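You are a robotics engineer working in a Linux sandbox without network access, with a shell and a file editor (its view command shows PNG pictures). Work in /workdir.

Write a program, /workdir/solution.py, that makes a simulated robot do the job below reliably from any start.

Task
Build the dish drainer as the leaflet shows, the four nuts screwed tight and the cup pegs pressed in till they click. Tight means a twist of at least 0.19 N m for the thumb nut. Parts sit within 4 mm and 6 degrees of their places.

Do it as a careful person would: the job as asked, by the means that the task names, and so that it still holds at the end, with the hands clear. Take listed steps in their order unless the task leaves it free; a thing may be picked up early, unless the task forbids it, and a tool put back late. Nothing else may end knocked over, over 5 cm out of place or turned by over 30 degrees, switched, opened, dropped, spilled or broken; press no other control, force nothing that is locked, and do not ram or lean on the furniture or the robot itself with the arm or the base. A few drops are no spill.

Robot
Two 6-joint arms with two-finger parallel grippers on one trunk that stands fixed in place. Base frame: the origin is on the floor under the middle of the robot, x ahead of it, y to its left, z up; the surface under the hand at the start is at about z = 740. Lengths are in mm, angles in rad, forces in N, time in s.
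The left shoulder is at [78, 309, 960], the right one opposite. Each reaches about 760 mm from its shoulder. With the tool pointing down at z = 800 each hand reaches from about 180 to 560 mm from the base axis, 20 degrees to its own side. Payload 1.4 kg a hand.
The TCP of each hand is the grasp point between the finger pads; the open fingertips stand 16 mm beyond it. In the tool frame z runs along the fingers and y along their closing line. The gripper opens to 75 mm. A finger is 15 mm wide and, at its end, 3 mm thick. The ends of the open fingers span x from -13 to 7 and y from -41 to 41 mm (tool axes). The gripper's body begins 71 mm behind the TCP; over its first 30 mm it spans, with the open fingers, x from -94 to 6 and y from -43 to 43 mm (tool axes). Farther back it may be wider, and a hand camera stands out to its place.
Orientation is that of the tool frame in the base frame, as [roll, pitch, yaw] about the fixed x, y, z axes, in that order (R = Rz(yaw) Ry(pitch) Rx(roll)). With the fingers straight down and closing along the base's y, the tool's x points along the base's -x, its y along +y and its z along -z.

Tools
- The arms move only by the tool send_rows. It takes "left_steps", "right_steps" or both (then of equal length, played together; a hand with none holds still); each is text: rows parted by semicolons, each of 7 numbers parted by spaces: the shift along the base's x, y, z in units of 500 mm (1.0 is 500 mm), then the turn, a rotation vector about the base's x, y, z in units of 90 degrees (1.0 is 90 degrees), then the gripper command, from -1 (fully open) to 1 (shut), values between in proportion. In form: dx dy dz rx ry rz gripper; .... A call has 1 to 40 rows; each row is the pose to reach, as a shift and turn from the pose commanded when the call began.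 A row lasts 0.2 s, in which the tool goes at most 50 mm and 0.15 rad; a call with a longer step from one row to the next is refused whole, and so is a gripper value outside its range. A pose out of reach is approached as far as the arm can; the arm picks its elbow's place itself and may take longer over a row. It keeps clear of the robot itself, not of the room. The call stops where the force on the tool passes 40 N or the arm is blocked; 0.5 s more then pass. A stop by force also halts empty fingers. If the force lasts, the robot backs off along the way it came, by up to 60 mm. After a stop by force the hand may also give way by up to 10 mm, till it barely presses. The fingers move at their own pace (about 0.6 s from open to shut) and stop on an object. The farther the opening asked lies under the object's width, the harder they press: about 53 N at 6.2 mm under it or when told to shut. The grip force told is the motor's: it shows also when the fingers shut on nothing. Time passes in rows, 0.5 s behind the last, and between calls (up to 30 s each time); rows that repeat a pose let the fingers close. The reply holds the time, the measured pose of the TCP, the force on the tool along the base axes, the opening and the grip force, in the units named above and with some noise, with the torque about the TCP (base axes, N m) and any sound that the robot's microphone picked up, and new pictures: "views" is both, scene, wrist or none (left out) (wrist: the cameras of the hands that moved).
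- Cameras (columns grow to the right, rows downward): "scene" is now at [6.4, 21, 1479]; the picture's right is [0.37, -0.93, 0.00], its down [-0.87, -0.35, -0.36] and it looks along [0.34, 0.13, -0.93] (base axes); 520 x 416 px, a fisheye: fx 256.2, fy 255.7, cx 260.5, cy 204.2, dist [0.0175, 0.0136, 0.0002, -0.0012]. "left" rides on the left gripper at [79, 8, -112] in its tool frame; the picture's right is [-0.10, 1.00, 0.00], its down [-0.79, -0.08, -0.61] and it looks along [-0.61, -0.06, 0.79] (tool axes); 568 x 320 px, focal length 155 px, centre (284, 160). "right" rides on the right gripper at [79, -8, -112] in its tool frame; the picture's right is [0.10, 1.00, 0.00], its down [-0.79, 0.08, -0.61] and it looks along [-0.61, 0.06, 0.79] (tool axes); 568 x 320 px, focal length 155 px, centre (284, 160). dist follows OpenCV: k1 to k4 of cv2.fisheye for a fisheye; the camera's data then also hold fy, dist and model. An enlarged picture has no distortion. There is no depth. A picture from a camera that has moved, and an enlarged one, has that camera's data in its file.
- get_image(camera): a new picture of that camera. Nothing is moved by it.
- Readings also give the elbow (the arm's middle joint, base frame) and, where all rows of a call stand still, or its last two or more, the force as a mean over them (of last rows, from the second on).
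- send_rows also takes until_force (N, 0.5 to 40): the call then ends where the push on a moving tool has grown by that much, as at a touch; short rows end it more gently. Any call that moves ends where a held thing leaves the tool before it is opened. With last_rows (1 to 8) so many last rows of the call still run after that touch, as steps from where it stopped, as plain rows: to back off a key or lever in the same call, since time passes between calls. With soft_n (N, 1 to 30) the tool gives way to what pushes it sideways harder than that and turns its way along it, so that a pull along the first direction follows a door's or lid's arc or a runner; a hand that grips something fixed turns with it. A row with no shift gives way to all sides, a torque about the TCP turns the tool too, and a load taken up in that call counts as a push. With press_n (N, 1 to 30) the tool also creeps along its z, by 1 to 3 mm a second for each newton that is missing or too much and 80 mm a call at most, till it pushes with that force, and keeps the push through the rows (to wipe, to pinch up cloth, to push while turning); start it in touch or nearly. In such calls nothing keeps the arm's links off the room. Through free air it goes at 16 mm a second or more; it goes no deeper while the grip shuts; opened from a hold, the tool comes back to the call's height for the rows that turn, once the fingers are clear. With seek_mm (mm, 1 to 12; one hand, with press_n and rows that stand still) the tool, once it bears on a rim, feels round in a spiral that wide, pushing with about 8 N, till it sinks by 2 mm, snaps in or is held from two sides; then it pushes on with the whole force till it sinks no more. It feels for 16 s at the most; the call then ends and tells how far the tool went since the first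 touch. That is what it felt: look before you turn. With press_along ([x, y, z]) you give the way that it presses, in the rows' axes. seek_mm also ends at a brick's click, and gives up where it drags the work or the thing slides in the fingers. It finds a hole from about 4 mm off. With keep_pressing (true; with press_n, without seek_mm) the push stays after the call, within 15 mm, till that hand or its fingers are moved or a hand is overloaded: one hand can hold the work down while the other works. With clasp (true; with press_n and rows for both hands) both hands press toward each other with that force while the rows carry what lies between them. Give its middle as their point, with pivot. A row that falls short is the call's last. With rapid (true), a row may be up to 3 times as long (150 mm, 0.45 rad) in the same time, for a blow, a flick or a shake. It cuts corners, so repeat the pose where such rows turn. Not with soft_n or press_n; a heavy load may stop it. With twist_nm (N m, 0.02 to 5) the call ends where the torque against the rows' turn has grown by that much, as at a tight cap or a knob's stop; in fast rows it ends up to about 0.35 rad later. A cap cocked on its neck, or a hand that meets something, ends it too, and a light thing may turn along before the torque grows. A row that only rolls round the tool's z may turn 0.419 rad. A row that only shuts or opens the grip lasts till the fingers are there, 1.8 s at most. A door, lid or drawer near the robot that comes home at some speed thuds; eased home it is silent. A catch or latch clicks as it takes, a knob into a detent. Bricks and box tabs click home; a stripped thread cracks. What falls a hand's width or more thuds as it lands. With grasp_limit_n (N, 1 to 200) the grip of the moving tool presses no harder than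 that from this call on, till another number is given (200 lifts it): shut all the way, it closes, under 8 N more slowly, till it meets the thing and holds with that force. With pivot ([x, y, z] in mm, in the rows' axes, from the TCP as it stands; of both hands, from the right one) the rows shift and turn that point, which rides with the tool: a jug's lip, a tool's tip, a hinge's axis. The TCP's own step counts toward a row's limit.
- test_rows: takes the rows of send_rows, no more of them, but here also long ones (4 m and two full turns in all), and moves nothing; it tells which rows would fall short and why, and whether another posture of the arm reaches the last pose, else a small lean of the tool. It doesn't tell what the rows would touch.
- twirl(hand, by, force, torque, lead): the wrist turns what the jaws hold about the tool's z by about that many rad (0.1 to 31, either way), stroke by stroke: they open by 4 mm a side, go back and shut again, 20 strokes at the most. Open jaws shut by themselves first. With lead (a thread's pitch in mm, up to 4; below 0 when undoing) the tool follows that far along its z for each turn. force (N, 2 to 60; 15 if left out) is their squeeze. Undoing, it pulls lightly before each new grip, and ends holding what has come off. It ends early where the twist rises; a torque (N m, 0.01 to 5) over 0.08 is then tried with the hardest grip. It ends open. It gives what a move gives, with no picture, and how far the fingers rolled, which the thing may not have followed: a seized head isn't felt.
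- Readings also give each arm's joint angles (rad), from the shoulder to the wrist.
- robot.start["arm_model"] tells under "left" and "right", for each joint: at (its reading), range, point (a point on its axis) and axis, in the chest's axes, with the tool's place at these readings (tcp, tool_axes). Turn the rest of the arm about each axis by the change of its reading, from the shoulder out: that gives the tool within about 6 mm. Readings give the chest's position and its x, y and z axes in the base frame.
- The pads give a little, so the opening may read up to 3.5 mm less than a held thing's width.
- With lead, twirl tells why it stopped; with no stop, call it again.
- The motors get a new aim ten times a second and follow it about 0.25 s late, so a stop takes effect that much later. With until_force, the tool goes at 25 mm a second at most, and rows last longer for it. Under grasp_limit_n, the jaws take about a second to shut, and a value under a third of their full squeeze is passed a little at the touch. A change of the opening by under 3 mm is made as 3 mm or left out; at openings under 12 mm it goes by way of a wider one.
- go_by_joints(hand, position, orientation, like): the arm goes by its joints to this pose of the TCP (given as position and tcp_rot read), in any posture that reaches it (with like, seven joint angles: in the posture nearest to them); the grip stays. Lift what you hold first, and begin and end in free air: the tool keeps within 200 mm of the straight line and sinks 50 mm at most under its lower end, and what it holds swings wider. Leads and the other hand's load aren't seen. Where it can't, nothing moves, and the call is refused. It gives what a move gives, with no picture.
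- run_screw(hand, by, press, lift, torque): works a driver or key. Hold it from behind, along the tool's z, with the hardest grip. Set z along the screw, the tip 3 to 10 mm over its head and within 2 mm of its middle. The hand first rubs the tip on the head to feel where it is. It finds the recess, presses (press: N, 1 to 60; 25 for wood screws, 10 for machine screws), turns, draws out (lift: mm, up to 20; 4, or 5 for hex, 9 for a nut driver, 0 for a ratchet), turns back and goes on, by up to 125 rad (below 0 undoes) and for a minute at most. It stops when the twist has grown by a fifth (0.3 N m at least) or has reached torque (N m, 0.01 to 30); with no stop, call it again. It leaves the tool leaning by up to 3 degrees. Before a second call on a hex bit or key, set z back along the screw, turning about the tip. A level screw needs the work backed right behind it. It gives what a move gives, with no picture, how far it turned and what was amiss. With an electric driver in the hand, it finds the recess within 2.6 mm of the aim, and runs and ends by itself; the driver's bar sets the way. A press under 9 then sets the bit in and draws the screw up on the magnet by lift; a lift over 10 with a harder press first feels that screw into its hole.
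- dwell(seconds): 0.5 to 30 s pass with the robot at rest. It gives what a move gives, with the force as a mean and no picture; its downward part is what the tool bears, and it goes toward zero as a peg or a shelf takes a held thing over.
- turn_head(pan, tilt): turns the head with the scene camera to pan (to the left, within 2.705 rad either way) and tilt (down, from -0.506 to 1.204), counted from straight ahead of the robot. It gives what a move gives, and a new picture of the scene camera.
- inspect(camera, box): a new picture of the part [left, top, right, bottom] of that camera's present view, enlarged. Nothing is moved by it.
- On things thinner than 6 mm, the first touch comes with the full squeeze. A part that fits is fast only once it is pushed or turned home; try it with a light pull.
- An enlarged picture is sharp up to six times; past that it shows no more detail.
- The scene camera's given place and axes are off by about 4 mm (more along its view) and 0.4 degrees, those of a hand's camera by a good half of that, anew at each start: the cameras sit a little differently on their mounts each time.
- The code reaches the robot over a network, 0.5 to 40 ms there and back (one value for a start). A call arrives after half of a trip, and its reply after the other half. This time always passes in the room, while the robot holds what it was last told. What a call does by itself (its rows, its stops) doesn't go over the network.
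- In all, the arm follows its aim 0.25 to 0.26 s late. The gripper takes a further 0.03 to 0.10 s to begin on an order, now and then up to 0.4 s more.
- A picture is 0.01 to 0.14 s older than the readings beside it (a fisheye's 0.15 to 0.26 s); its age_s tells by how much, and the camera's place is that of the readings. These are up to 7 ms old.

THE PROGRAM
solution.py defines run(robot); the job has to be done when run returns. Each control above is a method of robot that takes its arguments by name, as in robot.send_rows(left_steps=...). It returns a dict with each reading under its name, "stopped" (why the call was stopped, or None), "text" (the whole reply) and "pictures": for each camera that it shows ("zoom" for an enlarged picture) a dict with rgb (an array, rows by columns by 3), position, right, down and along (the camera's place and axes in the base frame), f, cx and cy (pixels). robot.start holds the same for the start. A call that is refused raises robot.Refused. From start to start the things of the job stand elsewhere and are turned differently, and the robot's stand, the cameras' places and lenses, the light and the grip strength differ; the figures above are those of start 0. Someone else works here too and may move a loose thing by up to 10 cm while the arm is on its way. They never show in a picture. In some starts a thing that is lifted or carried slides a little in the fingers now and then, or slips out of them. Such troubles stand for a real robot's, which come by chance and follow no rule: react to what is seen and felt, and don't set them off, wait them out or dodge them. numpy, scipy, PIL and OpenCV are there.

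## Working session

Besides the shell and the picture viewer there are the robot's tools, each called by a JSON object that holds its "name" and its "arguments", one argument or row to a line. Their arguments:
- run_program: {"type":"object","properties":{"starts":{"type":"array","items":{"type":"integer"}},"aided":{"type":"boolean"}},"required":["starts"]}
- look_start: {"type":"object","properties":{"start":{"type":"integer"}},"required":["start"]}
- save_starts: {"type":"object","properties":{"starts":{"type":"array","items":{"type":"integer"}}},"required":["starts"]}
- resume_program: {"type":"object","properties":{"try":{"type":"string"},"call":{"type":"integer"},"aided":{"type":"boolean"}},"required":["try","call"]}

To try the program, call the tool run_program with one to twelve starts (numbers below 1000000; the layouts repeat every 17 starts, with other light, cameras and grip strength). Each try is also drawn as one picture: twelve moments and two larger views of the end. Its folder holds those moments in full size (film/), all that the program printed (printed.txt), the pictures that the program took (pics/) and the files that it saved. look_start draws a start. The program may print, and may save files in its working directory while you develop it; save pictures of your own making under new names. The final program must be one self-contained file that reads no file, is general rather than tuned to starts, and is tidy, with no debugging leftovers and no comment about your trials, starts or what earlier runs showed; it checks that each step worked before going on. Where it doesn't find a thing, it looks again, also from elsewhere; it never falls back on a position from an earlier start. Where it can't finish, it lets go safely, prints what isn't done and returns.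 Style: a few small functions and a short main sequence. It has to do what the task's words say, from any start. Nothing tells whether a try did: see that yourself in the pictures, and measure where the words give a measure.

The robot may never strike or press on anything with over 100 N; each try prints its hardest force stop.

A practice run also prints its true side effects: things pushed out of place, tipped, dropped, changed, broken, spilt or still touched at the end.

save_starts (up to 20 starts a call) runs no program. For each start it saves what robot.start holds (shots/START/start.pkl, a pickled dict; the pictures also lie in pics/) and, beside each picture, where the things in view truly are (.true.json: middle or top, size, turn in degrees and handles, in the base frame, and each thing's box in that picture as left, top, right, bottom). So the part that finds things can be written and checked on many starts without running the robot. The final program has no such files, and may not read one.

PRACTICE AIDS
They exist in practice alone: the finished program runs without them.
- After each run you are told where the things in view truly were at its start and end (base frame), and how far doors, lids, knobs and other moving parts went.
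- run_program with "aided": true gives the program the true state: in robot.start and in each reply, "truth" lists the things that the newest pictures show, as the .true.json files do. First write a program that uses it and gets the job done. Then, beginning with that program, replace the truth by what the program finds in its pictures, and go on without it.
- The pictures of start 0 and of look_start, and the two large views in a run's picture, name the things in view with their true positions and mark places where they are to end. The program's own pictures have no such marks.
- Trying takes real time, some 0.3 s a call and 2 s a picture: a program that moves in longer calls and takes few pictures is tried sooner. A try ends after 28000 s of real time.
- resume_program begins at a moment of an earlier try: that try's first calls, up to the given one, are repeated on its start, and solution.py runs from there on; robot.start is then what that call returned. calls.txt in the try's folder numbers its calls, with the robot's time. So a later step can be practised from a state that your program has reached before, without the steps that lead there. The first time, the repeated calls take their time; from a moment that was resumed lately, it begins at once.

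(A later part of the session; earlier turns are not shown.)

{"name": "run_program", "arguments": {
  "starts": [136,137,138,139,141,144,145,146,147,149,150,152],
  "aided": true
}}

```text
start 136: the program ran to its end; ended at 3201 s after 1763 calls; force stops 0; side effects: none; picture: runs/058_start136/film.png
truly, at the start (base frame, mm): drainer base middle [475.0, -50.0, 761.0], turned -90.0 degrees; drainer rail middle [548.0, 179.0, 750.0], turned 0.0 degrees; drainer rail middle [256.0, 239.0, 750.0], turned 91.0 degrees; tall hoop middle [508.0, -307.0, 806.0], turned 0.0 degrees; tall hoop middle [466.0, -307.0, 806.0], turned 0.0 degrees; tall hoop middle [424.0, -307.0, 806.0], turned 0.0 degrees; low hoop middle [382.0, -307.0, 788.0], turned 0.0 degrees; low hoop middle [340.0, -308.0, 788.0], turned 0.0 degrees; low hoop middle [298.0, -308.0, 788.0], turned 0.0 degrees; cutlery pot middle [519.0, -424.0, 780.0], turned -160.0 degrees; pot divider middle [634.0, -321.0, 790.0], turned 112.0 degrees; thumb nut middle [648.0, -67.0, 747.0], turned -29.0 degrees; thumb nut middle [357.0, 166.0, 747.0], turned 50.0 degrees; thumb nut middle [277.0, 22.0, 747.0], turned 33.0 degrees; thumb nut middle [272.0, -152.0, 747.0], turned 106.0 degrees; cup peg middle [407.0, 302.0, 795.0], turned -89.0 degrees
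truly, at the end (base frame, mm): drainer base middle [343.0, -58.0, 761.0], turned -93.0 degrees; drainer rail middle [341.0, -58.0, 759.0], turned -93.0 degrees; drainer rail middle [421.0, -63.0, 759.0], turned 87.0 degrees; tall hoop middle [382.0, -43.0, 810.0], turned 87.0 degrees; tall hoop middle [383.0, -9.0, 810.0], turned 87.0 degrees; tall hoop middle [386.0, 25.0, 810.0], turned -93.0 degrees; low hoop middle [376.0, -145.0, 792.0], turned -93.0 degrees; low hoop middle [378.0, -112.0, 792.0], turned -93.0 degrees; low hoop middle [380.0, -78.0, 793.0], turned -93.0 degrees; cutlery pot middle [273.0, -155.0, 789.0], turned -108.0 degrees; pot divider middle [274.0, -154.0, 803.0], turned 87.0 degrees; thumb nut middle [414.0, -187.0, 776.0], turned -133.0 degrees; thumb nut middle [428.0, 62.0, 776.0], turned -90.0 degrees; thumb nut middle [335.0, -183.0, 776.0], turned 50.0 degrees; thumb nut middle [348.0, 67.0, 776.0], turned 105.0 degrees; cup peg middle [276.0, -75.0, 799.0], turned 117.0 degrees
Setback: the rail is not where it was
Setback: the nut is not where it was
The drainer is built.
real time 1895

start 137: the program ran to its end; ended at 3156 s after 1680 calls; force stops 0; side effects: none; picture: runs/058_start137/film.png
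truly, at the start (base frame, mm): drainer base middle [505.0, -83.0, 761.0], turned -91.0 degrees; drainer rail middle [454.0, 111.0, 750.0], turned 2.0 degrees; drainer rail middle [445.0, 158.0, 750.0], turned 0.0 degrees; tall hoop middle [542.0, -337.0, 806.0], turned -3.0 degrees; tall hoop middle [500.0, -335.0, 806.0], turned -3.0 degrees; tall hoop middle [458.0, -333.0, 806.0], turned -3.0 degrees; low hoop middle [416.0, -330.0, 788.0], turned -3.0 degrees; low hoop middle [374.0, -328.0, 788.0], turned -3.0 degrees; low hoop middle [332.0, -326.0, 788.0], turned -3.0 degrees; cutlery pot middle [610.0, -414.0, 780.0], turned 2.0 degrees; pot divider middle [435.0, -479.0, 790.0], turned 97.0 degrees; thumb nut middle [341.0, -33.0, 747.0], turned 12.0 degrees; thumb nut middle [289.0, -200.0, 747.0], turned -22.0 degrees; thumb nut middle [274.0, -335.0, 747.0], turned 119.0 degrees; thumb nut middle [311.0, -481.0, 747.0], turned 58.0 degrees; cup peg middle [392.0, 230.0, 795.0], turned -52.0 degrees
truly, at the end (base frame, mm): drainer base middle [366.0, -64.0, 761.0], turned -92.0 degrees; drainer rail middle [364.0, -63.0, 759.0], turned -93.0 degrees; drainer rail middle [443.0, -67.0, 759.0], turned -92.0 degrees; tall hoop middle [404.0, -48.0, 810.0], turned -92.0 degrees; tall hoop middle [406.0, -15.0, 810.0], turned -92.0 degrees; tall hoop middle [407.0, 20.0, 810.0], turned -92.0 degrees; low hoop middle [400.0, -151.0, 793.0], turned -92.0 degrees; low hoop middle [401.0, -116.0, 792.0], turned -92.0 degrees; low hoop middle [402.0, -82.0, 792.0], turned -92.0 degrees; cutlery pot middle [296.0, -161.0, 789.0], turned 65.0 degrees; pot divider middle [296.0, -162.0, 803.0], turned -92.0 degrees; thumb nut middle [449.0, 58.0, 776.0],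 turned -93.0 degrees; thumb nut middle [438.0, -192.0, 776.0], turned -108.0 degrees; thumb nut middle [358.0, -188.0, 776.0], turned -157.0 degrees; thumb nut middle [369.0, 61.0, 776.0], turned 142.0 degrees; cup peg middle [304.0, 49.0, 799.0], turned -32.0 degrees
Setback: the rail is not where it was
Setback: the rail is not where it was
The drainer is built.
real time 1888

start 138: the program ran to its end; ended at 3201 s after 1776 calls; force stops 0; side effects: none; picture: runs/058_start138/film.png
truly, at the start (base frame, mm): drainer base middle [552.0, 50.0, 761.0], turned -92.0 degrees; drainer rail middle [482.0, 238.0, 750.0], turned 0.0 degrees; drainer rail middle [561.0, 310.0, 750.0], turned 4.0 degrees; tall hoop middle [590.0, -221.0, 806.0], turned -2.0 degrees; tall hoop middle [548.0, -220.0, 806.0], turned -2.0 degrees; tall hoop middle [506.0, -219.0, 806.0], turned -2.0 degrees; low hoop middle [464.0, -217.0, 788.0], turned -2.0 degrees; low hoop middle [422.0, -216.0, 788.0], turned -2.0 degrees; low hoop middle [380.0, -215.0, 788.0], turned -2.0 degrees; cutlery pot middle [541.0, -378.0, 780.0], turned -54.0 degrees; pot divider middle [350.0, -358.0, 790.0], turned 76.0 degrees; thumb nut middle [416.0, 391.0, 747.0], turned -15.0 degrees; thumb nut middle [391.0, 126.0, 747.0], turned -94.0 degrees; thumb nut middle [333.0, -98.0, 747.0], turned 57.0 degrees; thumb nut middle [321.0, -275.0, 747.0], turned -46.0 degrees; cup peg middle [488.0, 409.0, 795.0], turned -97.0 degrees
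truly, at the end (base frame, mm): drainer base middle [408.0, 11.0, 761.0], turned -97.0 degrees; drainer rail middle [485.0, 3.0, 759.0], turned -97.0 degrees; drainer rail middle [406.0, 11.0, 759.0], turned -97.0 degrees; tall hoop middle [448.0, 24.0, 810.0], turned -97.0 degrees; tall hoop middle [452.0, 58.0, 810.0], turned -97.0 degrees; tall hoop middle [456.0, 93.0, 810.0], turned -96.0 degrees; low hoop middle [436.0, -79.0, 793.0], turned -96.0 degrees; low hoop middle [440.0, -44.0, 792.0], turned -96.0 degrees; low hoop middle [444.0, -12.0, 792.0], turned -96.0 degrees; cutlery pot middle [331.0, -80.0, 789.0], turned 146.0 degrees; pot divider middle [331.0, -80.0, 803.0], turned 83.0 degrees; thumb nut middle [500.0, 126.0, 776.0], turned -39.0 degrees; thumb nut middle [421.0, 136.0, 776.0], turned -69.0 degrees; thumb nut middle [471.0, -122.0, 776.0], turned -6.0 degrees; thumb nut middle [391.0, -113.0, 776.0], turned -172.0 degrees; cup peg middle [340.0, -1.0, 799.0], turned -112.0 degrees
Setback: the nut is not seen where it was
The drainer is built.
real time 2002

start 139: the program ran to its end; ended at 3013 s after 1354 calls; force stops 0; side effects: none; picture: runs/058_start139/film.png
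truly, at the start (base frame, mm): drainer base middle [547.0, -23.0, 761.0], turned 174.0 degrees; drainer rail middle [496.0, 196.0, 750.0], turned -3.0 degrees; drainer rail middle [453.0, 273.0, 750.0], turned 0.0 degrees; tall hoop middle [661.0, -277.0, 806.0], turned -6.0 degrees; tall hoop middle [619.0, -273.0, 806.0], turned -6.0 degrees; tall hoop middle [578.0, -268.0, 806.0], turned -6.0 degrees; low hoop middle [536.0, -264.0, 788.0], turned -6.0 degrees; low hoop middle [494.0, -260.0, 788.0], turned -6.0 degrees; low hoop middle [452.0, -256.0, 788.0], turned -6.0 degrees; cutlery pot middle [495.0, -388.0, 780.0], turned -101.0 degrees; pot divider middle [356.0, -291.0, 790.0], turned 177.0 degrees; thumb nut middle [335.0, -54.0, 747.0], turned -177.0 degrees; thumb nut middle [374.0, 144.0, 747.0], turned 166.0 degrees; thumb nut middle [317.0, 204.0, 747.0], turned -15.0 degrees; thumb nut middle [344.0, -157.0, 747.0], turned -153.0 degrees; cup peg middle [456.0, 337.0, 795.0], turned -81.0 degrees
truly, at the end (base frame, mm): drainer base middle [452.0, -8.0, 761.0], turned 171.0 degrees; drainer rail middle [440.0, -85.0, 759.0], turned -9.0 degrees; drainer rail middle [452.0, -6.0, 759.0], turned -9.0 degrees; tall hoop middle [661.0, -277.0, 806.0], turned -6.0 degrees; tall hoop middle [619.0, -273.0, 806.0], turned -6.0 degrees; tall hoop middle [578.0, -268.0, 806.0], turned -6.0 degrees; low hoop middle [536.0, -264.0, 788.0], turned -6.0 degrees; low hoop middle [494.0, -260.0, 788.0], turned -6.0 degrees; low hoop middle [452.0, -256.0, 788.0], turned -6.0 degrees; cutlery pot middle [495.0, -388.0, 780.0], turned -101.0 degrees; pot divider middle [356.0, -291.0, 790.0], turned 177.0 degrees; thumb nut middle [316.0, -65.0, 776.0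], turned -5.0 degrees; thumb nut middle [563.0, -105.0, 776.0], turned 98.0 degrees; thumb nut middle [551.0, -78.0, 762.0], turned 79.0 degrees; thumb nut middle [328.0, 14.0, 776.0], turned 123.0 degrees; cup peg middle [456.0, 337.0, 795.0], turned -81.0 degrees
Setback: the nut is not seen where it was
Setback: the nut is not seen where it was
Setback: the nut is not seen where it was
Setback: no nut is to be found
Setback: no nut is to be found
Setback: no nut is to be found
Setback: no nut is to be found
Not done: nut not built in, tall hoop not built in, tall hoop not built in, tall hoop not built in, low hoop not built in, low hoop not built in, low hoop not built in, peg not built in, peg not built in, peg not built in, pot not built in, divider not built in
real time 1501

start 141: the program ran to its end; ended at 3156 s after 1789 calls; force stops 0; side effects: none; picture: runs/058_start141/film.png
truly, at the start (base frame, mm): drainer base middle [529.0, 60.0, 761.0], turned -89.0 degrees; drainer rail middle [492.0, 257.0, 750.0], turned -1.0 degrees; drainer rail middle [665.0, 315.0, 750.0], turned 173.0 degrees; tall hoop middle [585.0, -195.0, 806.0], turned 0.0 degrees; tall hoop middle [543.0, -195.0, 806.0], turned 0.0 degrees; tall hoop middle [501.0, -195.0, 806.0], turned 0.0 degrees; low hoop middle [459.0, -195.0, 788.0], turned 0.0 degrees; low hoop middle [417.0, -195.0, 788.0], turned 0.0 degrees; low hoop middle [375.0, -195.0, 788.0], turned 0.0 degrees; cutlery pot middle [503.0, -333.0, 780.0], turned 152.0 degrees; pot divider middle [393.0, -315.0, 790.0], turned 2.0 degrees; thumb nut middle [321.0, 359.0, 747.0], turned 48.0 degrees; thumb nut middle [312.0, 275.0, 747.0], turned -56.0 degrees; thumb nut middle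 [433.0, 320.0, 747.0], turned 151.0 degrees; thumb nut middle [352.0, -38.0, 747.0], turned 136.0 degrees; cup peg middle [437.0, 437.0, 795.0], turned -93.0 degrees
truly, at the end (base frame, mm): drainer base middle [387.0, 29.0, 761.0], turned -93.0 degrees; drainer rail middle [465.0, 25.0, 759.0], turned -93.0 degrees; drainer rail middle [385.0, 28.0, 759.0], turned 87.0 degrees; tall hoop middle [426.0, 43.0, 810.0], turned -92.0 degrees; tall hoop middle [427.0, 78.0, 810.0], turned -92.0 degrees; tall hoop middle [429.0, 111.0, 810.0], turned -93.0 degrees; low hoop middle [421.0, -56.0, 792.0], turned -92.0 degrees; low hoop middle [423.0, -24.0, 792.0], turned -92.0 degrees; low hoop middle [425.0, 12.0, 792.0], turned -92.0 degrees; cutlery pot middle [317.0, -68.0, 789.0], turned 34.0 degrees; pot divider middle [318.0, -68.0, 803.0], turned 88.0 degrees; thumb nut middle [391.0, 153.0, 776.0], turned -68.0 degrees; thumb nut middle [471.0, 150.0, 776.0], turned -178.0 degrees; thumb nut middle [459.0, -100.0, 776.0], turned 146.0 degrees; thumb nut middle [379.0, -96.0, 776.0], turned 127.0 degrees; cup peg middle [323.0, 77.0, 799.0], turned -108.0 degrees
Setback: the base is not where it was
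The drainer is built.
real time 1929

start 144: the program ran to its end; ended at 3586 s after 1991 calls; force stops 0; side effects: none; picture: runs/058_start144/film.png
truly, at the start (base frame, mm): drainer base middle [489.0, 100.0, 761.0], turned -94.0 degrees; drainer rail middle [453.0, 304.0, 750.0], turned 5.0 degrees; drainer rail middle [445.0, 358.0, 750.0], turned 0.0 degrees; tall hoop middle [580.0, -145.0, 806.0], turned -3.0 degrees; tall hoop middle [538.0, -143.0, 806.0], turned -3.0 degrees; tall hoop middle [496.0, -141.0, 806.0], turned -3.0 degrees; low hoop middle [454.0, -139.0, 788.0], turned -3.0 degrees; low hoop middle [412.0, -137.0, 788.0], turned -3.0 degrees; low hoop middle [370.0, -135.0, 788.0], turned -3.0 degrees; cutlery pot middle [294.0, 2.0, 780.0], turned -145.0 degrees; pot divider middle [419.0, -293.0, 790.0], turned -101.0 degrees; thumb nut middle [265.0, 292.0, 747.0], turned -149.0 degrees; thumb nut middle [285.0, 162.0, 747.0], turned 20.0 degrees; thumb nut middle [330.0, -245.0, 747.0], turned -78.0 degrees; thumb nut middle [293.0, -123.0, 747.0], turned -153.0 degrees; cup peg middle [486.0, 464.0, 795.0], turned -107.0 degrees
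truly, at the end (base frame, mm): drainer base middle [351.0, 81.0, 761.0], turned -96.0 degrees; drainer rail middle [429.0, 73.0, 759.0], turned -96.0 degrees; drainer rail middle [349.0, 81.0, 759.0], turned -96.0 degrees; tall hoop middle [391.0, 94.0, 810.0], turned -96.0 degrees; tall hoop middle [394.0, 127.0, 810.0], turned -96.0 degrees; tall hoop middle [381.0, 184.0, 757.0], turned 84.0 degrees; low hoop middle [380.0, -8.0, 793.0], turned -96.0 degrees; low hoop middle [384.0, 27.0, 792.0], turned -95.0 degrees; low hoop middle [387.0, 60.0, 792.0], turned -96.0 degrees; cutlery pot middle [276.0, -12.0, 789.0], turned -120.0 degrees; pot divider middle [276.0, -13.0, 803.0], turned -96.0 degrees; thumb nut middle [442.0, 197.0, 776.0], turned 56.0 degrees; thumb nut middle [362.0, 205.0, 776.0], turned -92.0 degrees; thumb nut middle [336.0, -43.0, 776.0], turned 10.0 degrees; thumb nut middle [416.0, -52.0, 776.0], turned 53.0 degrees; cup peg middle [283.0, 67.0, 799.0], turned -126.0 degrees
Setback: the pot is not where it was
Setback: the rail is not where it was
Setback: the tall hoop is not seen where it was
Setback: the tall hoop is not seen where it was
Setback: the tall hoop is not seen where it was
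Setback: no tall hoop is to be found
Setback: no tall hoop is to be found
Setback: no tall hoop is to be found
Setback: no tall hoop is to be found
Setback: no tall hoop is to be found
Setback: no tall hoop is to be found
Not done: tall hoop not built in
real time 2150

start 145: the program ran to its end; ended at 1902 s after 915 calls; force stops 2, the hardest at 52 N; side effects: none; picture: runs/058_start145/film.png
truly, at the start (base frame, mm): drainer base middle [364.0, 50.0, 761.0], turned -91.0 degrees; drainer rail middle [362.0, 249.0, 750.0], turned 5.0 degrees; drainer rail middle [362.0, 307.0, 750.0], turned 0.0 degrees; tall hoop middle [458.0, -193.0, 806.0], turned -2.0 degrees; tall hoop middle [416.0, -192.0, 806.0], turned -2.0 degrees; tall hoop middle [374.0, -191.0, 806.0], turned -2.0 degrees; low hoop middle [332.0, -189.0, 788.0], turned -2.0 degrees; low hoop middle [290.0, -188.0, 788.0], turned -2.0 degrees; low hoop middle [248.0, -187.0, 788.0], turned -2.0 degrees; cutlery pot middle [452.0, -372.0, 780.0], turned -141.0 degrees; pot divider middle [357.0, -316.0, 790.0], turned 48.0 degrees; thumb nut middle [260.0, 376.0, 747.0], turned -23.0 degrees; thumb nut middle [513.0, -74.0, 747.0], turned 123.0 degrees; thumb nut middle [181.0, -50.0, 747.0], turned 13.0 degrees; thumb nut middle [242.0, -363.0, 747.0], turned 21.0 degrees; cup peg middle [340.0, 385.0, 795.0], turned -77.0 degrees
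truly, at the end (base frame, mm): drainer base middle [363.0, 55.0, 761.0], turned -92.0 degrees; drainer rail middle [440.0, 52.0, 759.0], turned -92.0 degrees; drainer rail middle [361.0, 55.0, 759.0], turned -92.0 degrees; tall hoop middle [458.0, -193.0, 806.0], turned -2.0 degrees; tall hoop middle [416.0, -192.0, 806.0], turned -2.0 degrees; tall hoop middle [374.0, -191.0, 806.0], turned -2.0 degrees; low hoop middle [332.0, -189.0, 788.0], turned -2.0 degrees; low hoop middle [290.0, -188.0, 788.0], turned -2.0 degrees; low hoop middle [248.0, -187.0, 788.0], turned -2.0 degrees; cutlery pot middle [452.0, -372.0, 780.0], turned -141.0 degrees; pot divider middle [357.0, -316.0, 790.0], turned 48.0 degrees; thumb nut middle [446.0, 177.0, 776.0], turned -164.0 degrees; thumb nut middle [435.0, -73.0, 776.0], turned -44.0 degrees; thumb nut middle [356.0, -70.0, 776.0], turned 40.0 degrees; cup peg middle [339.0, 391.0, 795.0], turned -80.0 degrees; cup peg middle [393.0, 401.0, 795.0], turned -79.0 degrees
Setback: the rail is not where it was
Setback: the left hand finds no free way to [432.  52. 817.]
Setback: something is in the way of the left hand
Setback: no hand can bring a nut to its place
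Setback: no hand can bring a nut to its place
Setback: no hand can bring a nut to its place
Setback: no hand can bring a nut to its place
Setback: no hand can bring a nut to its place
Setback: no hand can bring a nut to its place
Setback: no hand can bring a nut to its place
Not done: nut not built in, tall hoop not built in, tall hoop not built in, tall hoop not built in, low hoop not built in, low hoop not built in, low hoop not built in, peg not built in, peg not built in, peg not built in, pot not built in, divider not built in
real time 1237

start 146: the program ran to its end; ended at 3045 s after 1658 calls; force stops 0; side effects: none; picture: runs/058_start146/film.png
truly, at the start (base frame, mm): drainer base middle [535.0, -16.0, 761.0], turned -87.0 degrees; drainer rail middle [535.0, 175.0, 750.0], turned 176.0 degrees; drainer rail middle [479.0, 238.0, 750.0], turned 5.0 degrees; tall hoop middle [533.0, -268.0, 806.0], turned 0.0 degrees; tall hoop middle [491.0, -268.0, 806.0], turned 0.0 degrees; tall hoop middle [449.0, -268.0, 806.0], turned 0.0 degrees; low hoop middle [407.0, -269.0, 788.0], turned 0.0 degrees; low hoop middle [365.0, -269.0, 788.0], turned 0.0 degrees; low hoop middle [323.0, -269.0, 788.0], turned 0.0 degrees; cutlery pot middle [758.0, -314.0, 780.0], turned 88.0 degrees; pot divider middle [374.0, -401.0, 790.0], turned -129.0 degrees; thumb nut middle [353.0, 27.0, 747.0], turned -125.0 degrees; thumb nut middle [333.0, -110.0, 747.0], turned -50.0 degrees; thumb nut middle [354.0, 167.0, 747.0], turned -27.0 degrees; thumb nut middle [635.0, -208.0, 747.0], turned -42.0 degrees; cup peg middle [342.0, 369.0, 795.0], turned -108.0 degrees
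truly, at the end (base frame, mm): drainer base middle [403.0, -8.0, 761.0], turned -88.0 degrees; drainer rail middle [481.0, -5.0, 759.0], turned 92.0 degrees; drainer rail middle [402.0, -8.0, 759.0], turned -88.0 degrees; tall hoop middle [439.0, 77.0, 810.0], turned -88.0 degrees; tall hoop middle [441.0, 9.0, 810.0], turned -88.0 degrees; tall hoop middle [439.0, 45.0, 810.0], turned -88.0 degrees; low hoop middle [445.0, -91.0, 792.0], turned -88.0 degrees; low hoop middle [444.0, -59.0, 793.0], turned -88.0 degrees; low hoop middle [443.0, -24.0, 793.0], turned -88.0 degrees; cutlery pot middle [341.0, -109.0, 789.0], turned 157.0 degrees; pot divider middle [341.0, -110.0, 803.0], turned -87.0 degrees; thumb nut middle [476.0, 120.0, 776.0], turned -88.0 degrees; thumb nut middle [486.0, -129.0, 776.0], turned -87.0 degrees; thumb nut middle [396.0, 117.0, 776.0], turned -152.0 degrees; thumb nut middle [406.0, -132.0, 776.0], turned -104.0 degrees; cup peg middle [338.0, -30.0, 799.0], turned 122.0 degrees
The drainer is built.
real time 1827

start 147: the program ran to its end; ended at 3362 s after 1852 calls; force stops 0; side effects: none; picture: runs/058_start147/film.png
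truly, at the start (base frame, mm): drainer base middle [464.0, -30.0, 761.0], turned -89.0 degrees; drainer rail middle [439.0, 164.0, 750.0], turned 0.0 degrees; drainer rail middle [417.0, 234.0, 750.0], turned -1.0 degrees; tall hoop middle [633.0, -316.0, 806.0], turned 0.0 degrees; tall hoop middle [591.0, -316.0, 806.0], turned 0.0 degrees; tall hoop middle [549.0, -316.0, 806.0], turned 0.0 degrees; low hoop middle [507.0, -316.0, 788.0], turned 0.0 degrees; low hoop middle [465.0, -316.0, 788.0], turned 0.0 degrees; low hoop middle [423.0, -316.0, 788.0], turned 0.0 degrees; cutlery pot middle [634.0, -116.0, 780.0], turned -95.0 degrees; pot divider middle [342.0, -283.0, 790.0], turned -38.0 degrees; thumb nut middle [315.0, -124.0, 747.0], turned 85.0 degrees; thumb nut middle [268.0, -232.0, 747.0], turned -150.0 degrees; thumb nut middle [283.0, 50.0, 747.0], turned -124.0 degrees; thumb nut middle [377.0, -410.0, 747.0], turned 116.0 degrees; cup peg middle [432.0, 360.0, 795.0], turned -115.0 degrees
truly, at the end (base frame, mm): drainer base middle [339.0, -17.0, 761.0], turned -93.0 degrees; drainer rail middle [417.0, -21.0, 759.0], turned -93.0 degrees; drainer rail middle [337.0, -17.0, 759.0], turned -93.0 degrees; tall hoop middle [377.0, -2.0, 810.0], turned -92.0 degrees; tall hoop middle [379.0, 31.0, 810.0], turned 87.0 degrees; tall hoop middle [381.0, 68.0, 810.0], turned 88.0 degrees; low hoop middle [373.0, -103.0, 792.0], turned -93.0 degrees; low hoop middle [374.0, -68.0, 793.0], turned -93.0 degrees; low hoop middle [376.0, -37.0, 793.0], turned -93.0 degrees; cutlery pot middle [268.0, -112.0, 789.0], turned -48.0 degrees; pot divider middle [268.0, -113.0, 803.0], turned 88.0 degrees; thumb nut middle [343.0, 108.0, 776.0], turned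 -16.0 degrees; thumb nut middle [331.0, -141.0, 776.0], turned 88.0 degrees; thumb nut middle [422.0, 105.0, 776.0], turned -155.0 degrees; thumb nut middle [411.0, -145.0, 776.0], turned 150.0 degrees; cup peg middle [278.0, 96.0, 800.0], turned -123.0 degrees
Setback: the nut is not where it was
The drainer is built.
real time 1985

start 149: the program ran to its end; ended at 3002 s after 1590 calls; force stops 0; side effects: none; picture: runs/058_start149/film.png
truly, at the start (base frame, mm): drainer base middle [441.0, 44.0, 761.0], turned -90.0 degrees; drainer rail middle [377.0, 247.0, 750.0], turned -1.0 degrees; drainer rail middle [338.0, 314.0, 750.0], turned -3.0 degrees; tall hoop middle [537.0, -197.0, 806.0], turned -2.0 degrees; tall hoop middle [495.0, -195.0, 806.0], turned -2.0 degrees; tall hoop middle [453.0, -193.0, 806.0], turned -2.0 degrees; low hoop middle [411.0, -191.0, 788.0], turned -2.0 degrees; low hoop middle [369.0, -190.0, 788.0], turned -2.0 degrees; low hoop middle [327.0, -188.0, 788.0], turned -2.0 degrees; cutlery pot middle [583.0, -338.0, 780.0], turned 150.0 degrees; pot divider middle [303.0, -333.0, 790.0], turned -113.0 degrees; thumb nut middle [316.0, 419.0, 747.0], turned 18.0 degrees; thumb nut middle [240.0, -199.0, 747.0], turned 89.0 degrees; thumb nut middle [207.0, -313.0, 747.0], turned 49.0 degrees; thumb nut middle [228.0, -122.0, 747.0], turned -130.0 degrees; cup peg middle [415.0, 404.0, 795.0], turned -95.0 degrees
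truly, at the end (base frame, mm): drainer base middle [359.0, 65.0, 761.0], turned -86.0 degrees; drainer rail middle [437.0, 70.0, 759.0], turned -86.0 degrees; drainer rail middle [357.0, 65.0, 759.0], turned -86.0 degrees; tall hoop middle [396.0, 85.0, 810.0], turned -86.0 degrees; tall hoop middle [392.0, 152.0, 810.0], turned -86.0 degrees; tall hoop middle [393.0, 119.0, 810.0], turned -86.0 degrees; low hoop middle [403.0, -17.0, 792.0], turned -86.0 degrees; low hoop middle [401.0, 16.0, 793.0], turned -86.0 degrees; low hoop middle [398.0, 51.0, 792.0], turned -86.0 degrees; cutlery pot middle [299.0, -40.0, 789.0], turned -154.0 degrees; pot divider middle [299.0, -41.0, 803.0], turned 94.0 degrees; thumb nut middle [428.0, 195.0, 776.0], turned -145.0 degrees; thumb nut middle [445.0, -54.0, 776.0], turned -20.0 degrees; thumb nut middle [365.0, -60.0, 776.0], turned -21.0 degrees; thumb nut middle [348.0, 190.0, 776.0], turned 93.0 degrees; cup peg middle [285.0, 170.0, 799.0], turned -101.0 degrees
The drainer is built.
real time 1844

start 150: the program ran to its end; ended at 3105 s after 1389 calls; force stops 0; side effects: none; picture: runs/058_start150/film.png
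truly, at the start (base frame, mm): drainer base middle [575.0, -52.0, 761.0], turned -88.0 degrees; drainer rail middle [504.0, 158.0, 750.0], turned 2.0 degrees; drainer rail middle [543.0, 215.0, 750.0], turned 4.0 degrees; tall hoop middle [581.0, -304.0, 806.0], turned -3.0 degrees; tall hoop middle [539.0, -302.0, 806.0], turned -3.0 degrees; tall hoop middle [497.0, -300.0, 806.0], turned -3.0 degrees; low hoop middle [455.0, -299.0, 788.0], turned -3.0 degrees; low hoop middle [413.0, -297.0, 788.0], turned -3.0 degrees; low hoop middle [371.0, -295.0, 788.0], turned -3.0 degrees; cutlery pot middle [681.0, -292.0, 780.0], turned 131.0 degrees; pot divider middle [771.0, -394.0, 790.0], turned -58.0 degrees; thumb nut middle [733.0, 93.0, 747.0], turned 83.0 degrees; thumb nut middle [419.0, 30.0, 747.0], turned -83.0 degrees; thumb nut middle [408.0, 86.0, 747.0], turned 119.0 degrees; thumb nut middle [362.0, -4.0, 747.0], turned -81.0 degrees; cup peg middle [391.0, 292.0, 795.0], turned -73.0 degrees
truly, at the end (base frame, mm): drainer base middle [446.0, -22.0, 761.0], turned -89.0 degrees; drainer rail middle [524.0, -20.0, 759.0], turned -89.0 degrees; drainer rail middle [444.0, -21.0, 759.0], turned -89.0 degrees; tall hoop middle [581.0, -304.0, 806.0], turned -3.0 degrees; tall hoop middle [539.0, -302.0, 806.0], turned -3.0 degrees; tall hoop middle [497.0, -300.0, 806.0], turned -3.0 degrees; low hoop middle [455.0, -299.0, 788.0], turned -3.0 degrees; low hoop middle [413.0, -297.0, 788.0], turned -3.0 degrees; low hoop middle [371.0, -295.0, 788.0], turned -3.0 degrees; cutlery pot middle [681.0, -292.0, 780.0], turned 131.0 degrees; pot divider middle [771.0, -394.0, 790.0], turned -58.0 degrees; thumb nut middle [441.0, 103.0, 776.0], turned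 163.0 degrees; thumb nut middle [447.0, -147.0, 776.0], turned 60.0 degrees; thumb nut middle [521.0, 105.0, 776.0], turned 111.0 degrees; cup peg middle [391.0, 292.0, 795.0], turned -73.0 degrees; cup peg middle [443.0, 308.0, 795.0], turned -73.0 degrees
Setback: the nut is not seen where it was
Setback: the nut is not seen where it was
Setback: the nut is not seen where it was
Setback: no nut is to be found
Setback: no nut is to be found
Setback: no nut is to be found
Setback: no nut is to be found
Not done: nut not built in, tall hoop not built in, tall hoop not built in, tall hoop not built in, low hoop not built in, low hoop not built in, low hoop not built in, peg not built in, peg not built in, peg not built in, pot not built in, divider not built in
real time 1525

start 152: the program ran to its end; ended at 3291 s after 1745 calls; force stops 0; side effects: none; picture: runs/058_start152/film.png
truly, at the start (base frame, mm): drainer base middle [449.0, -42.0, 761.0], turned -91.0 degrees; drainer rail middle [385.0, 158.0, 750.0], turned 179.0 degrees; drainer rail middle [462.0, 217.0, 750.0], turned -178.0 degrees; tall hoop middle [475.0, -320.0, 806.0], turned -2.0 degrees; tall hoop middle [433.0, -319.0, 806.0], turned -2.0 degrees; tall hoop middle [391.0, -317.0, 806.0], turned -2.0 degrees; low hoop middle [349.0, -316.0, 788.0], turned -2.0 degrees; low hoop middle [307.0, -315.0, 788.0], turned -2.0 degrees; low hoop middle [265.0, -313.0, 788.0], turned -2.0 degrees; cutlery pot middle [251.0, -433.0, 780.0], turned 32.0 degrees; pot divider middle [256.0, -104.0, 790.0], turned 89.0 degrees; thumb nut middle [288.0, -214.0, 747.0], turned -118.0 degrees; thumb nut middle [213.0, -310.0, 747.0], turned 80.0 degrees; thumb nut middle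 [242.0, 89.0, 747.0], turned -89.0 degrees; thumb nut middle [546.0, -282.0, 747.0], turned 23.0 degrees; cup peg middle [358.0, 299.0, 795.0], turned -72.0 degrees
truly, at the end (base frame, mm): drainer base middle [385.0, -27.0, 761.0], turned -92.0 degrees; drainer rail middle [463.0, -29.0, 759.0], turned 88.0 degrees; drainer rail middle [383.0, -26.0, 759.0], turned 88.0 degrees; tall hoop middle [426.0, 58.0, 810.0], turned 88.0 degrees; tall hoop middle [424.0, -11.0, 810.0], turned -92.0 degrees; tall hoop middle [425.0, 22.0, 810.0], turned -92.0 degrees; low hoop middle [420.0, -114.0, 793.0], turned -92.0 degrees; low hoop middle [421.0, -79.0, 792.0], turned -92.0 degrees; low hoop middle [422.0, -46.0, 793.0], turned -92.0 degrees; cutlery pot middle [315.0, -125.0, 789.0], turned 24.0 degrees; pot divider middle [315.0, -124.0, 803.0], turned 87.0 degrees; thumb nut middle [458.0, -154.0, 776.0], turned 54.0 degrees; thumb nut middle [387.0, 98.0, 776.0], turned -37.0 degrees; thumb nut middle [467.0, 96.0, 776.0], turned 121.0 degrees; thumb nut middle [378.0, -151.0, 776.0], turned -142.0 degrees; cup peg middle [323.0, 86.0, 799.0], turned -62.0 degrees
The drainer is built.
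real time 2018
```

```bash
cd /workdir; for s in 136 137 138 139 141 144 145 146 147 149 150 152; do echo "== $s"; grep -h -E "SETBACK|VERDICT|STOPPED|SHORT|Traceback" runs/058_start$s/debug.txt | cut -c1-170 | uniq | head -7; done; cat show.sh dbg.sh
```

```text
== 136
SETBACK the rail is not where it was ['<lambda>', 'build', 'do_step', 'add_part', 'carry', 'take', 'approach', 'g', 'look_at'] 216
SETBACK the nut is not where it was ['<lambda>', 'build', 'do_step', 'add_part', 'carry', 'take', 'approach', 'g', 'look_at'] 527
VERDICT 15 of 17: rail 0.2/0, rail 0.9/0, tall 0.3/0, tall 0.7/0, tall 0.6/0, low  0.6/0, low  1.2/0, low  1.3/1, pot 1.3/0, divi 2.2/0, nut 0.4/0, nut 1.0/0, nut 0.6/0, 
== 137
SETBACK the rail is not where it was ['<lambda>', 'build', 'do_step', 'add_part', 'carry', 'take', 'approach', 'g', 'look_at'] 223
SETBACK the rail is not where it was ['<lambda>', 'build', 'do_step', 'add_part', 'carry', 'take', 'approach', 'g', 'look_at'] 297
VERDICT 15 of 17: rail 1.0/0, rail 1.0/0, tall 0.7/0, tall 0.7/1, tall 0.4/0, low  1.4/1, low  1.3/0, low  1.5/0, pot 0.9/0, divi 0.7/0, nut 0.7/0, nut 1.6/0, nut 1.9/0, 
== 138
SETBACK the nut is not seen where it was ['<lambda>', 'build', 'do_step', 'screw', 'g', 'look_at'] 490
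VERDICT 15 of 17: rail 1.6/0, rail 0.3/0, tall 0.8/0, tall 1.0/0, tall 2.3/1, low  1.4/2, low  0.6/0, low  1.6/4, pot 0.8/0, divi 0.8/0, nut 0.8/0, nut 0.8/0, nut 1.0/0, 
== 139
SETBACK the nut is not seen where it was ['<lambda>', 'build', 'do_step', 'add_part', 'carry', 'give', 'g', 'look_at'] 902
SETBACK the nut is not seen where it was ['<lambda>', 'build', 'do_step', 'screw', 'approach', 'g', 'look_at'] 922
SETBACK the nut is not seen where it was ['<lambda>', 'build', 'do_step', 'screw', 'approach', 'g', 'look_at'] 943
SETBACK no nut is to be found ['<lambda>', 'build', 'do_step', 'add_part'] 1039
SETBACK no nut is to be found ['<lambda>', 'build', 'do_step', 'add_part'] 1134
SETBACK no nut is to be found ['<lambda>', 'build', 'do_step', 'add_part'] 1229
SETBACK no nut is to be found ['<lambda>', 'build', 'do_step', 'add_part'] 1325
== 141
SETBACK the base is not where it was ['<lambda>', 'build', 'do_step', 'add_part', 'carry', 'give', 'g', 'look_at'] 689
VERDICT 15 of 17: rail 0.2/0, rail 1.1/0, tall 1.0/0, tall 0.7/1, tall 1.0/0, low  2.0/4, low  0.8/0, low  2.2/4, pot 1.3/0, divi 2.2/0, nut 1.1/0, nut 0.5/0, nut 0.7/0, 
== 144
SETBACK the pot is not where it was ['<lambda>', 'build', 'do_step', 'slide_aside', 'carry', 'take', 'approach', 'g', 'look_at'] 112
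SETBACK the rail is not where it was ['<lambda>', 'build', 'do_step', 'add_part', 'carry', 'take', 'approach', 'g', 'look_at'] 239
SETBACK the tall hoop is not seen where it was ['<lambda>', 'build', 'do_step', 'add_part', 'carry', 'give', 'g', 'look_at'] 1252
SETBACK the tall hoop is not seen where it was ['<lambda>', 'build', 'straighten', 'g', 'look_at'] 1871
SETBACK the tall hoop is not seen where it was ['<lambda>', 'build', 'straighten', 'g', 'look_at'] 1897
SETBACK no tall hoop is to be found ['<lambda>', 'build', 'do_step', 'add_part'] 1910
SETBACK no tall hoop is to be found ['<lambda>', 'build', 'do_step', 'add_part'] 1921
== 145
SETBACK the rail is not where it was ['<lambda>', 'build', 'do_step', 'add_part', 'carry', 'take', 'approach', 'g', 'look_at'] 156
SETBACK the left hand finds no free way to [432.  52. 817.] ['<lambda>', 'build', 'do_step', 'add_part', 'carry', 'give', 'travel', 'move', 'plan_route'] 190
STOPPED stopped in row 10 (left hand): the force on the tool passed its limit at 40 N (the readings are from after the stop); the commanded pose is now the measured one
STOPPED stopped in row 10 (left hand): the force on the tool passed its limit at 52 N (the readings are from after the stop); the commanded pose is now the measured one
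SETBACK something is in the way of the left hand ['<lambda>', 'build', 'do_step', 'add_part', 'carry', 'take', 'approach', 'come_down'] 312
SETBACK no hand can bring a nut to its place ['<lambda>', 'build', 'do_step', 'add_part'] 819
SETBACK no hand can bring a nut to its place ['<lambda>', 'build', 'do_step', 'add_part'] 834
== 146
VERDICT 15 of 17: rail 0.3/0, rail 1.0/0, tall 1.6/2, tall 1.5/1, tall 0.8/0, low  1.3/0, low  2.0/3, low  1.6/2, pot 1.3/0, divi 0.6/0, nut 0.7/0, nut 1.4/0, nut 0.7/0, 
== 147
SETBACK the nut is not where it was ['<lambda>', 'build', 'do_step', 'slide_aside', 'carry', 'take', 'approach', 'g', 'look_at'] 149
VERDICT 15 of 17: rail 0.2/0, rail 0.2/0, tall 0.9/0, tall 1.1/2, tall 2.2/1, low  1.0/0, low  2.1/3, low  1.3/2, pot 1.4/0, divi 0.5/0, nut 0.6/0, nut 0.9/0, nut 1.9/0, 
== 149
SHORT : row 2 (row 2: the arm would meet the robot's body; short by 6.0 mm and 0.017 rad) 128
SHORT : row 1 (row 1: the arm can't take that pose from this posture; short by 0.0 mm and 0.07 rad) 184
SHORT : row 1 (row 1: the arm can't take that pose from this posture; short by 0.0 mm and 0.052 rad) 243
SHORT : row 1 (row 1: the arm can't take that pose from this posture; short by 0.0 mm and 0.052 rad) 314
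VERDICT 15 of 17: rail 0.5/0, rail 0.2/0, tall 0.5/0, tall 1.1/0, tall 0.6/0, low  0.4/0, low  1.2/2, low  0.4/0, pot 1.3/0, divi 2.0/0, nut 0.3/0, nut 0.6/0, nut 0.8/0, 
== 150
SETBACK the nut is not seen where it was ['<lambda>', 'build', 'do_step', 'add_part', 'carry', 'give', 'g', 'look_at'] 942
SETBACK the nut is not seen where it was ['<lambda>', 'build', 'do_step', 'screw', 'approach', 'g', 'look_at'] 963
SETBACK the nut is not seen where it was ['<lambda>', 'build', 'do_step', 'screw', 'approach', 'g', 'look_at'] 985
SETBACK no nut is to be found ['<lambda>', 'build', 'do_step', 'add_part'] 1081
SETBACK no nut is to be found ['<lambda>', 'build', 'do_step', 'add_part'] 1175
SETBACK no nut is to be found ['<lambda>', 'build', 'do_step', 'add_part'] 1268
SETBACK no nut is to be found ['<lambda>', 'build', 'do_step', 'add_part'] 1361
== 152
VERDICT 15 of 17: rail 0.8/0, rail 1.0/0, tall 1.4/0, tall 0.6/0, tall 0.7/1, low  1.0/1, low  0.5/0, low  1.1/2, pot 0.7/0, divi 0.9/0, nut 0.9/0, nut 0.4/0, nut 0.9/0, 
# show.sh RUN pattern before after maxcount
bash dbg.sh $1 'share|zero|camera|^check' | sed -E 's/(stroke )?[0-9]+\.0 -?[0-9]+ !?; ?//g; s/ (rail|pot):\[[^]]*\]//g; s/ wrist:\[[^]]*\]//g' | grep -B$3 -A$4 -m${5:-1} -E "$2" | cut -c1-${6:-200}
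# dbg.sh RUN[_startS] [grep -v pattern] : compact debug log
python - "$@" <<'P'
import sys,glob,re
t=open(sorted(glob.glob(f'runs/{sys.argv[1]}')+glob.glob(f'runs/{sys.argv[1]}_*'))[0]+'/debug.txt').read()
t=re.sub(r'\n   \[(s\d+) c(\d+)\]',r' \1c\2',t); t=t.replace('-0. ','0 ').replace(' 0. ',' 0 ').replace('-0.]','0]'); t=re.sub(r'(?<=\S) +',' ',t).replace('[ ','[').replace(' ]',']').replace("'",'').replace('  lower ','').replace('  stroke ','')
t=re.sub(r'Traceback.*\n(?=  File.*\n.*\n(.*\n)?\S)','',t,flags=re.S)
L=[l for l in t.split('\n') if not (len(sys.argv)>2 and re.search(sys.argv[2],l))]
print('\n'.join(L))
P
```

```bash
cd /workdir && bash show.sh 058_start139 SETBACK 42 2 1 170
```

```text
CHECKPOINT nut1 834
plan nut 1.0400700716420939 right [313.9 200.3 740.] [-125. -2. 35.]
  look {nut: 0.62} nut:[-0.7 -0.8 0 0 0 0] s66c839
  TRUE nut stand [-1.8 9.5 0] tilt 0 
  look {nut: 0.71} nut:[-0.7 -0.4 0 0 0 0] s67c842
  TRUE nut stand [-2.5 7.1 0] tilt 0 
  touch [-3.4 -10. 18.1] 1.8090041115311806
  there nut [1.7 4.2 1.5] [-3.1 0.3 -3.9 -1.3 -3. -5.1]
  lifted nut 24.1 [0.3 -0.3 -1.9] 2.4
  slide [2.3 0 3.3] 0.05 0.53
  slide [0. 0 0.] 0.46 0.46
  look {nut: 0.62, base: 0.96, rail: 0.88} pinch:[0.5 0 -0.1 -0.3 -15.2 0.3] base:[0.5 0.3 0 0 0 -3.2] s68c860
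  TRUE nut held [5. 0.1 -3.7] tilt 0 rel [-6.6 -3.1 -3.7]
  miss [-1.5 -5.7 10.3 -2.7 -1. 12.5]
  look {nut: 0.62, base: 0.99, rail: 1.0} pinch:[0.5 0 -0.1 -0.4 -16. 0.3] base:[0.6 -0.6 0 0 0 1.9] s69c864
  TRUE nut held [4.6 1.1 -3.8] tilt 1 rel [-6.6 -3.1 -3.8]
  miss [0 -2. -0.8 0.2 0.6 -0.9]
  look {nut: 0.62, base: 0.94, rail: 1.0} pinch:[0.4 0 -0.1 -0.4 -13.1 0.3] base:[-0.3 0.2 0 0 0 -0.5] s70c868
  TRUE nut held [4.9 1.5 -4.3] tilt 1 rel [-6.7 -3.9 -4.3]
  miss [-0.2 -0.1 -1.3 -4.1 6.2 1.9]
1.6 0 0.2; lower 0.9 1 1.6;
  slide [0. 0 0.] 0.63 0.63
  look {nut: 0.72, base: 0.98, rail: 1.0} pinch:[0.3 0 -0.2 -0.4 -12.5 0.3] base:[-0.4 0.2 0 0 0 -0.9] s71c874
  TRUE nut held [4.6 0.5 -4.4] tilt 0 rel [-6.1 -3.2 -4.4]
  seated 6 0 [0.1 6.2 6.6 -1.9 -14.9 1.5]
  slide [0. 0 0.] 0.40 0.40
  look {nut: 0.63, base: 0.98, rail: 1.0} pinch:[0.2 0.1 -0.4 -1.1 -23.9 0.5] base:[-0.1 0.1 0 0 0 -0.1] s72c878
  TRUE nut held [7.2 1.1 -4.4] tilt 0 rel [-8.5 -4.3 -4.4]
  miss [1.9 6.3 1.6 -0.8 -36.4 1.7]
  look {nut: 0.64, base: 0.98, rail: 1.0} pinch:[0.2 0.1 -0.3 -0.6 -18.8 0.2] base:[0.3 -0.5 0 0 0 1.5] s73c882
  TRUE nut held [6.7 1.9 -4.9] tilt 2 rel [-8.2 -4.4 -4.9]
  miss [0.8 -0.7 1.1 -1.9 2.4 0.9]
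  look {nut: 0.68, base: 0.95, rail: 1.0} pinch:[0.2 0.1 -0.4 -1.1 -22.7 0.5] base:[0.1 -0.1 0 0 0 0.3] s74c886
  TRUE nut held [6. 2. -4.8] tilt 2 rel [-7.6 -4.3 -4.8]
  miss [-1.1 -1.1 -1.8 -0.6 1.8 -0.4]
6.4 0 -0.4; lower 2.1 0 -0.9; lower 0.4 0 3.1; lower 0.3 1 3.5;
  slide [0. 0 0.] 0.58 0.58
  look {nut: 0.68, base: 0.96, rail: 1.0} pinch:[0.2 0.1 -0.3 -1.2 -9.4 0.5] base:[0.2 -0.2 0 0 0 0.1] s75c894
  TRUE nut held [6.3 3. -4.8] tilt 2 rel [-7.9 -5. -4.8]
  seated 0 0 [2.3 0.6 1.2 4.3 -19.3 -2.9]
  look {nut: 0.06, base: 0.97, rail: 0.81} base:[-0.2 -0.2 0 0 0 1.] nut:[0.1 0.1 0 0 3.9 0] s76c902
  TRUE nut stand [22.7 52.1 20.] tilt 90 rel [-16.3 -55.7 20.]
SETBACK the nut is not seen where it was [<lambda>, build, do_step, add_part, carry, give, g, look_at] 902
CHECKPOINT nut 917
shift [0. 0 0.] base inf
```

```bash
cd /workdir && bash show.sh 058_start150 SETBACK 42 2 1 170
```

```text
  TRUE nut held [10.9 11.1 -1.] tilt 0 rel [1.2 2.3 -1.]
  miss [-1.5 -1.6 -2. -13.3 4.4 3.7]
  look {nut: 0.95, base: 0.97, rail: 1.0} pinch:[1.5 -0.1 0.8 -1.9 6.8 3.] base:[0.3 -0.3 0 0 0 -2.] s77c888
  TRUE nut held [9.8 10.3 -1.3] tilt 1 rel [1.5 1.8 -1.3]
  miss [0.8 1.7 0.7 5.9 -3.2 1.6]
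2.2 0 1.2; lower -1.0 0 1.2; lower -1.3 1 2.7;
  slide [0. 0 0.] 0.94 0.94
  look {nut: 0.98, base: 0.97, rail: 0.97} pinch:[0 -0.1 0 -1.3 1. 2.] base:[-0.1 0 0 0 0 0.8] s78c895
  TRUE nut held [10. 10.2 -1.1] tilt 2 rel [1.8 1.7 -1.1]
  seated 6 0 [4.1 4.3 4.9 -0.1 -17. -2.9]
  slide [0. 0 0.] 0.96 0.96
  look {nut: 0.97, base: 0.87, rail: 1.0} pinch:[-0.2 0.1 0.2 -1.6 -14.2 2.6] base:[-0.1 0.1 0 0 0 1.3] s79c899
  TRUE nut held [7. 13.5 -0.9] tilt 1 rel [-1.4 -1.4 -0.9]
  miss [-1.9 4.5 0.1 -5.3 -26. 2.3]
  look {nut: 0.98, base: 0.92, rail: 0.97} pinch:[-0.2 0.1 0.3 -1.4 -15.4 2.7] base:[-0.1 0.1 0 0 0 0] s80c903
  TRUE nut held [7.5 13.5 -1.1] tilt 0 rel [-1.4 -1.1 -1.1]
  miss [-0.8 0.7 -1.1 -8.9 2.5 6.4]
  look {nut: 0.98, base: 1.0, rail: 0.98} pinch:[-0.2 0.1 0.2 -1.5 -16.4 2.5] base:[0 0.1 0 0 0 0.3] s81c907
  TRUE nut held [6.7 12.6 -0.9] tilt 0 rel [-0.5 -2. -0.9]
  miss [1.1 -0.5 2.1 -1.2 0.8 0.3]
6.2 0 -3.1; lower 3.5 0 3.7; lower 2.6 1 6.5;
  slide [0. 0 0.] 0.93 0.93
  look {nut: 0.96, base: 0.89, rail: 0.99} pinch:[0.1 0.1 0.4 -0.7 23.8 1.4] base:[-0.1 0 0 0 0 -0.4] s82c914
  TRUE nut held [7.2 13.4 -1.] tilt 0 rel [-0.3 -1.5 -1.]
  seated 0 0 [0.2 0.1 4. 3.6 23.4 2.9]
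  slide [0.8 0 0.6] 0.49 0.44
  look {nut: 0.5, base: 0.97, rail: 0.97} pinch:[-0.3 -0.1 -0.2 -0.2 -5.8 -0.7] base:[-0.1 0 0 0 0 0.2] s83c918
  TRUE nut held [-2.2 18.6 0.4] tilt 1 rel [-5.6 -10.7 0.4]
  miss [-11.9 0.4 0.4 -6.5 25.6 10.9]
  look {nut: 0.53, base: 0.92, rail: 0.98} pinch:[-0.2 -0.1 -0.1 -0.4 -4.7 -0.4] base:[0.1 -0.2 0 0 0 -0.7] s84c922
  TRUE nut held [-2.3 18.5 0.7] tilt 1 rel [-5.5 -10.6 0.7]
  miss [-0.4 0.8 -0.3 -9.4 6.6 7.8]
  look {nut: 0.52, base: 0.9, rail: 1.0} pinch:[-0.2 -0.1 -0.1 -0.4 -5.1 -0.9] base:[0.1 0 0 0 0 0] s85c926
  TRUE nut held [-2.1 18.8 -0.1] tilt 1 rel [-6. -10.5 -0.1]
  miss [0 0.4 -0.1 -2.5 -1.1 -0.8]
6.7 0 -1.2; lower 4.6 0 0.4; lower 2.7 0 -0.4; lower 2.2 1 1.0;
  slide [0. 0 0.] 0.56 0.56
  look {nut: 0.71, base: 0.87, rail: 0.99} pinch:[-0.1 -0.1 -0.2 -0.9 -5.3 -1.1] base:[0.6 -0.5 0 0 0 -1.8] s86c934
  TRUE nut held [-3.7 17.8 0.5] tilt 2 rel [-5.7 -11.4 0.5]
  seated 0 0 [3. 1.7 2.5 1.1 -21. 9.4]
  look {nut: 0.23, base: 1.0, rail: 0.97} base:[-1.1 -0.7 0 0 0 0.6] nut:[-0.2 0.4 -0.6 -1.4 19.2 0] s87c942
  TRUE nut stand [-11.5 20.2 13.4] tilt 66 rel [-7.1 -20.6 13.4]
SETBACK the nut is not seen where it was [<lambda>, build, do_step, add_part, carry, give, g, look_at] 942
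CHECKPOINT nut 957
shift [0. 0 0.] base inf
```

```bash
cd /workdir && cat sh.py; python sh.py 058_start139 66 67 68 75 && cp v/a.png v/b.png && python sh.py 058_start150 82 83 86 87
```

```text
import sys,glob,cv2,numpy as np
# sh.py RUN n n n  -> v/a.png (stack of snaps), -g gamma, -z only zoom panels
a=[x for x in sys.argv[2:] if x[0]!='-']; d=sorted(glob.glob(f'runs/{sys.argv[1]}')+glob.glob(f'runs/{sys.argv[1]}_*'))[0]; P=[]
for n in a:
    im=cv2.imread(f'{d}/s{int(n):03d}.jpg')
    ps=[im] if im.shape[0]!=320 else [im[:,i:i+568] for i in range(0,im.shape[1],568)]
    P+=ps[-1:] if '-z' in sys.argv else ps
if '-g' in sys.argv: P=[(255*(p/255.)**.55).astype(np.uint8) for p in P]
h=max(p.shape[0] for p in P); w=max(p.shape[1] for p in P); c=2 if len(P)<=4 or w>600 or ('-z' not in sys.argv) else 3
M=np.zeros((h*((len(P)+c-1)//c),w*c,3),np.uint8)
for k,p in enumerate(P): M[k//c*h:k//c*h+p.shape[0],k%c*w:k%c*w+p.shape[1]]=p
cv2.imwrite('v/a.png',M)
```

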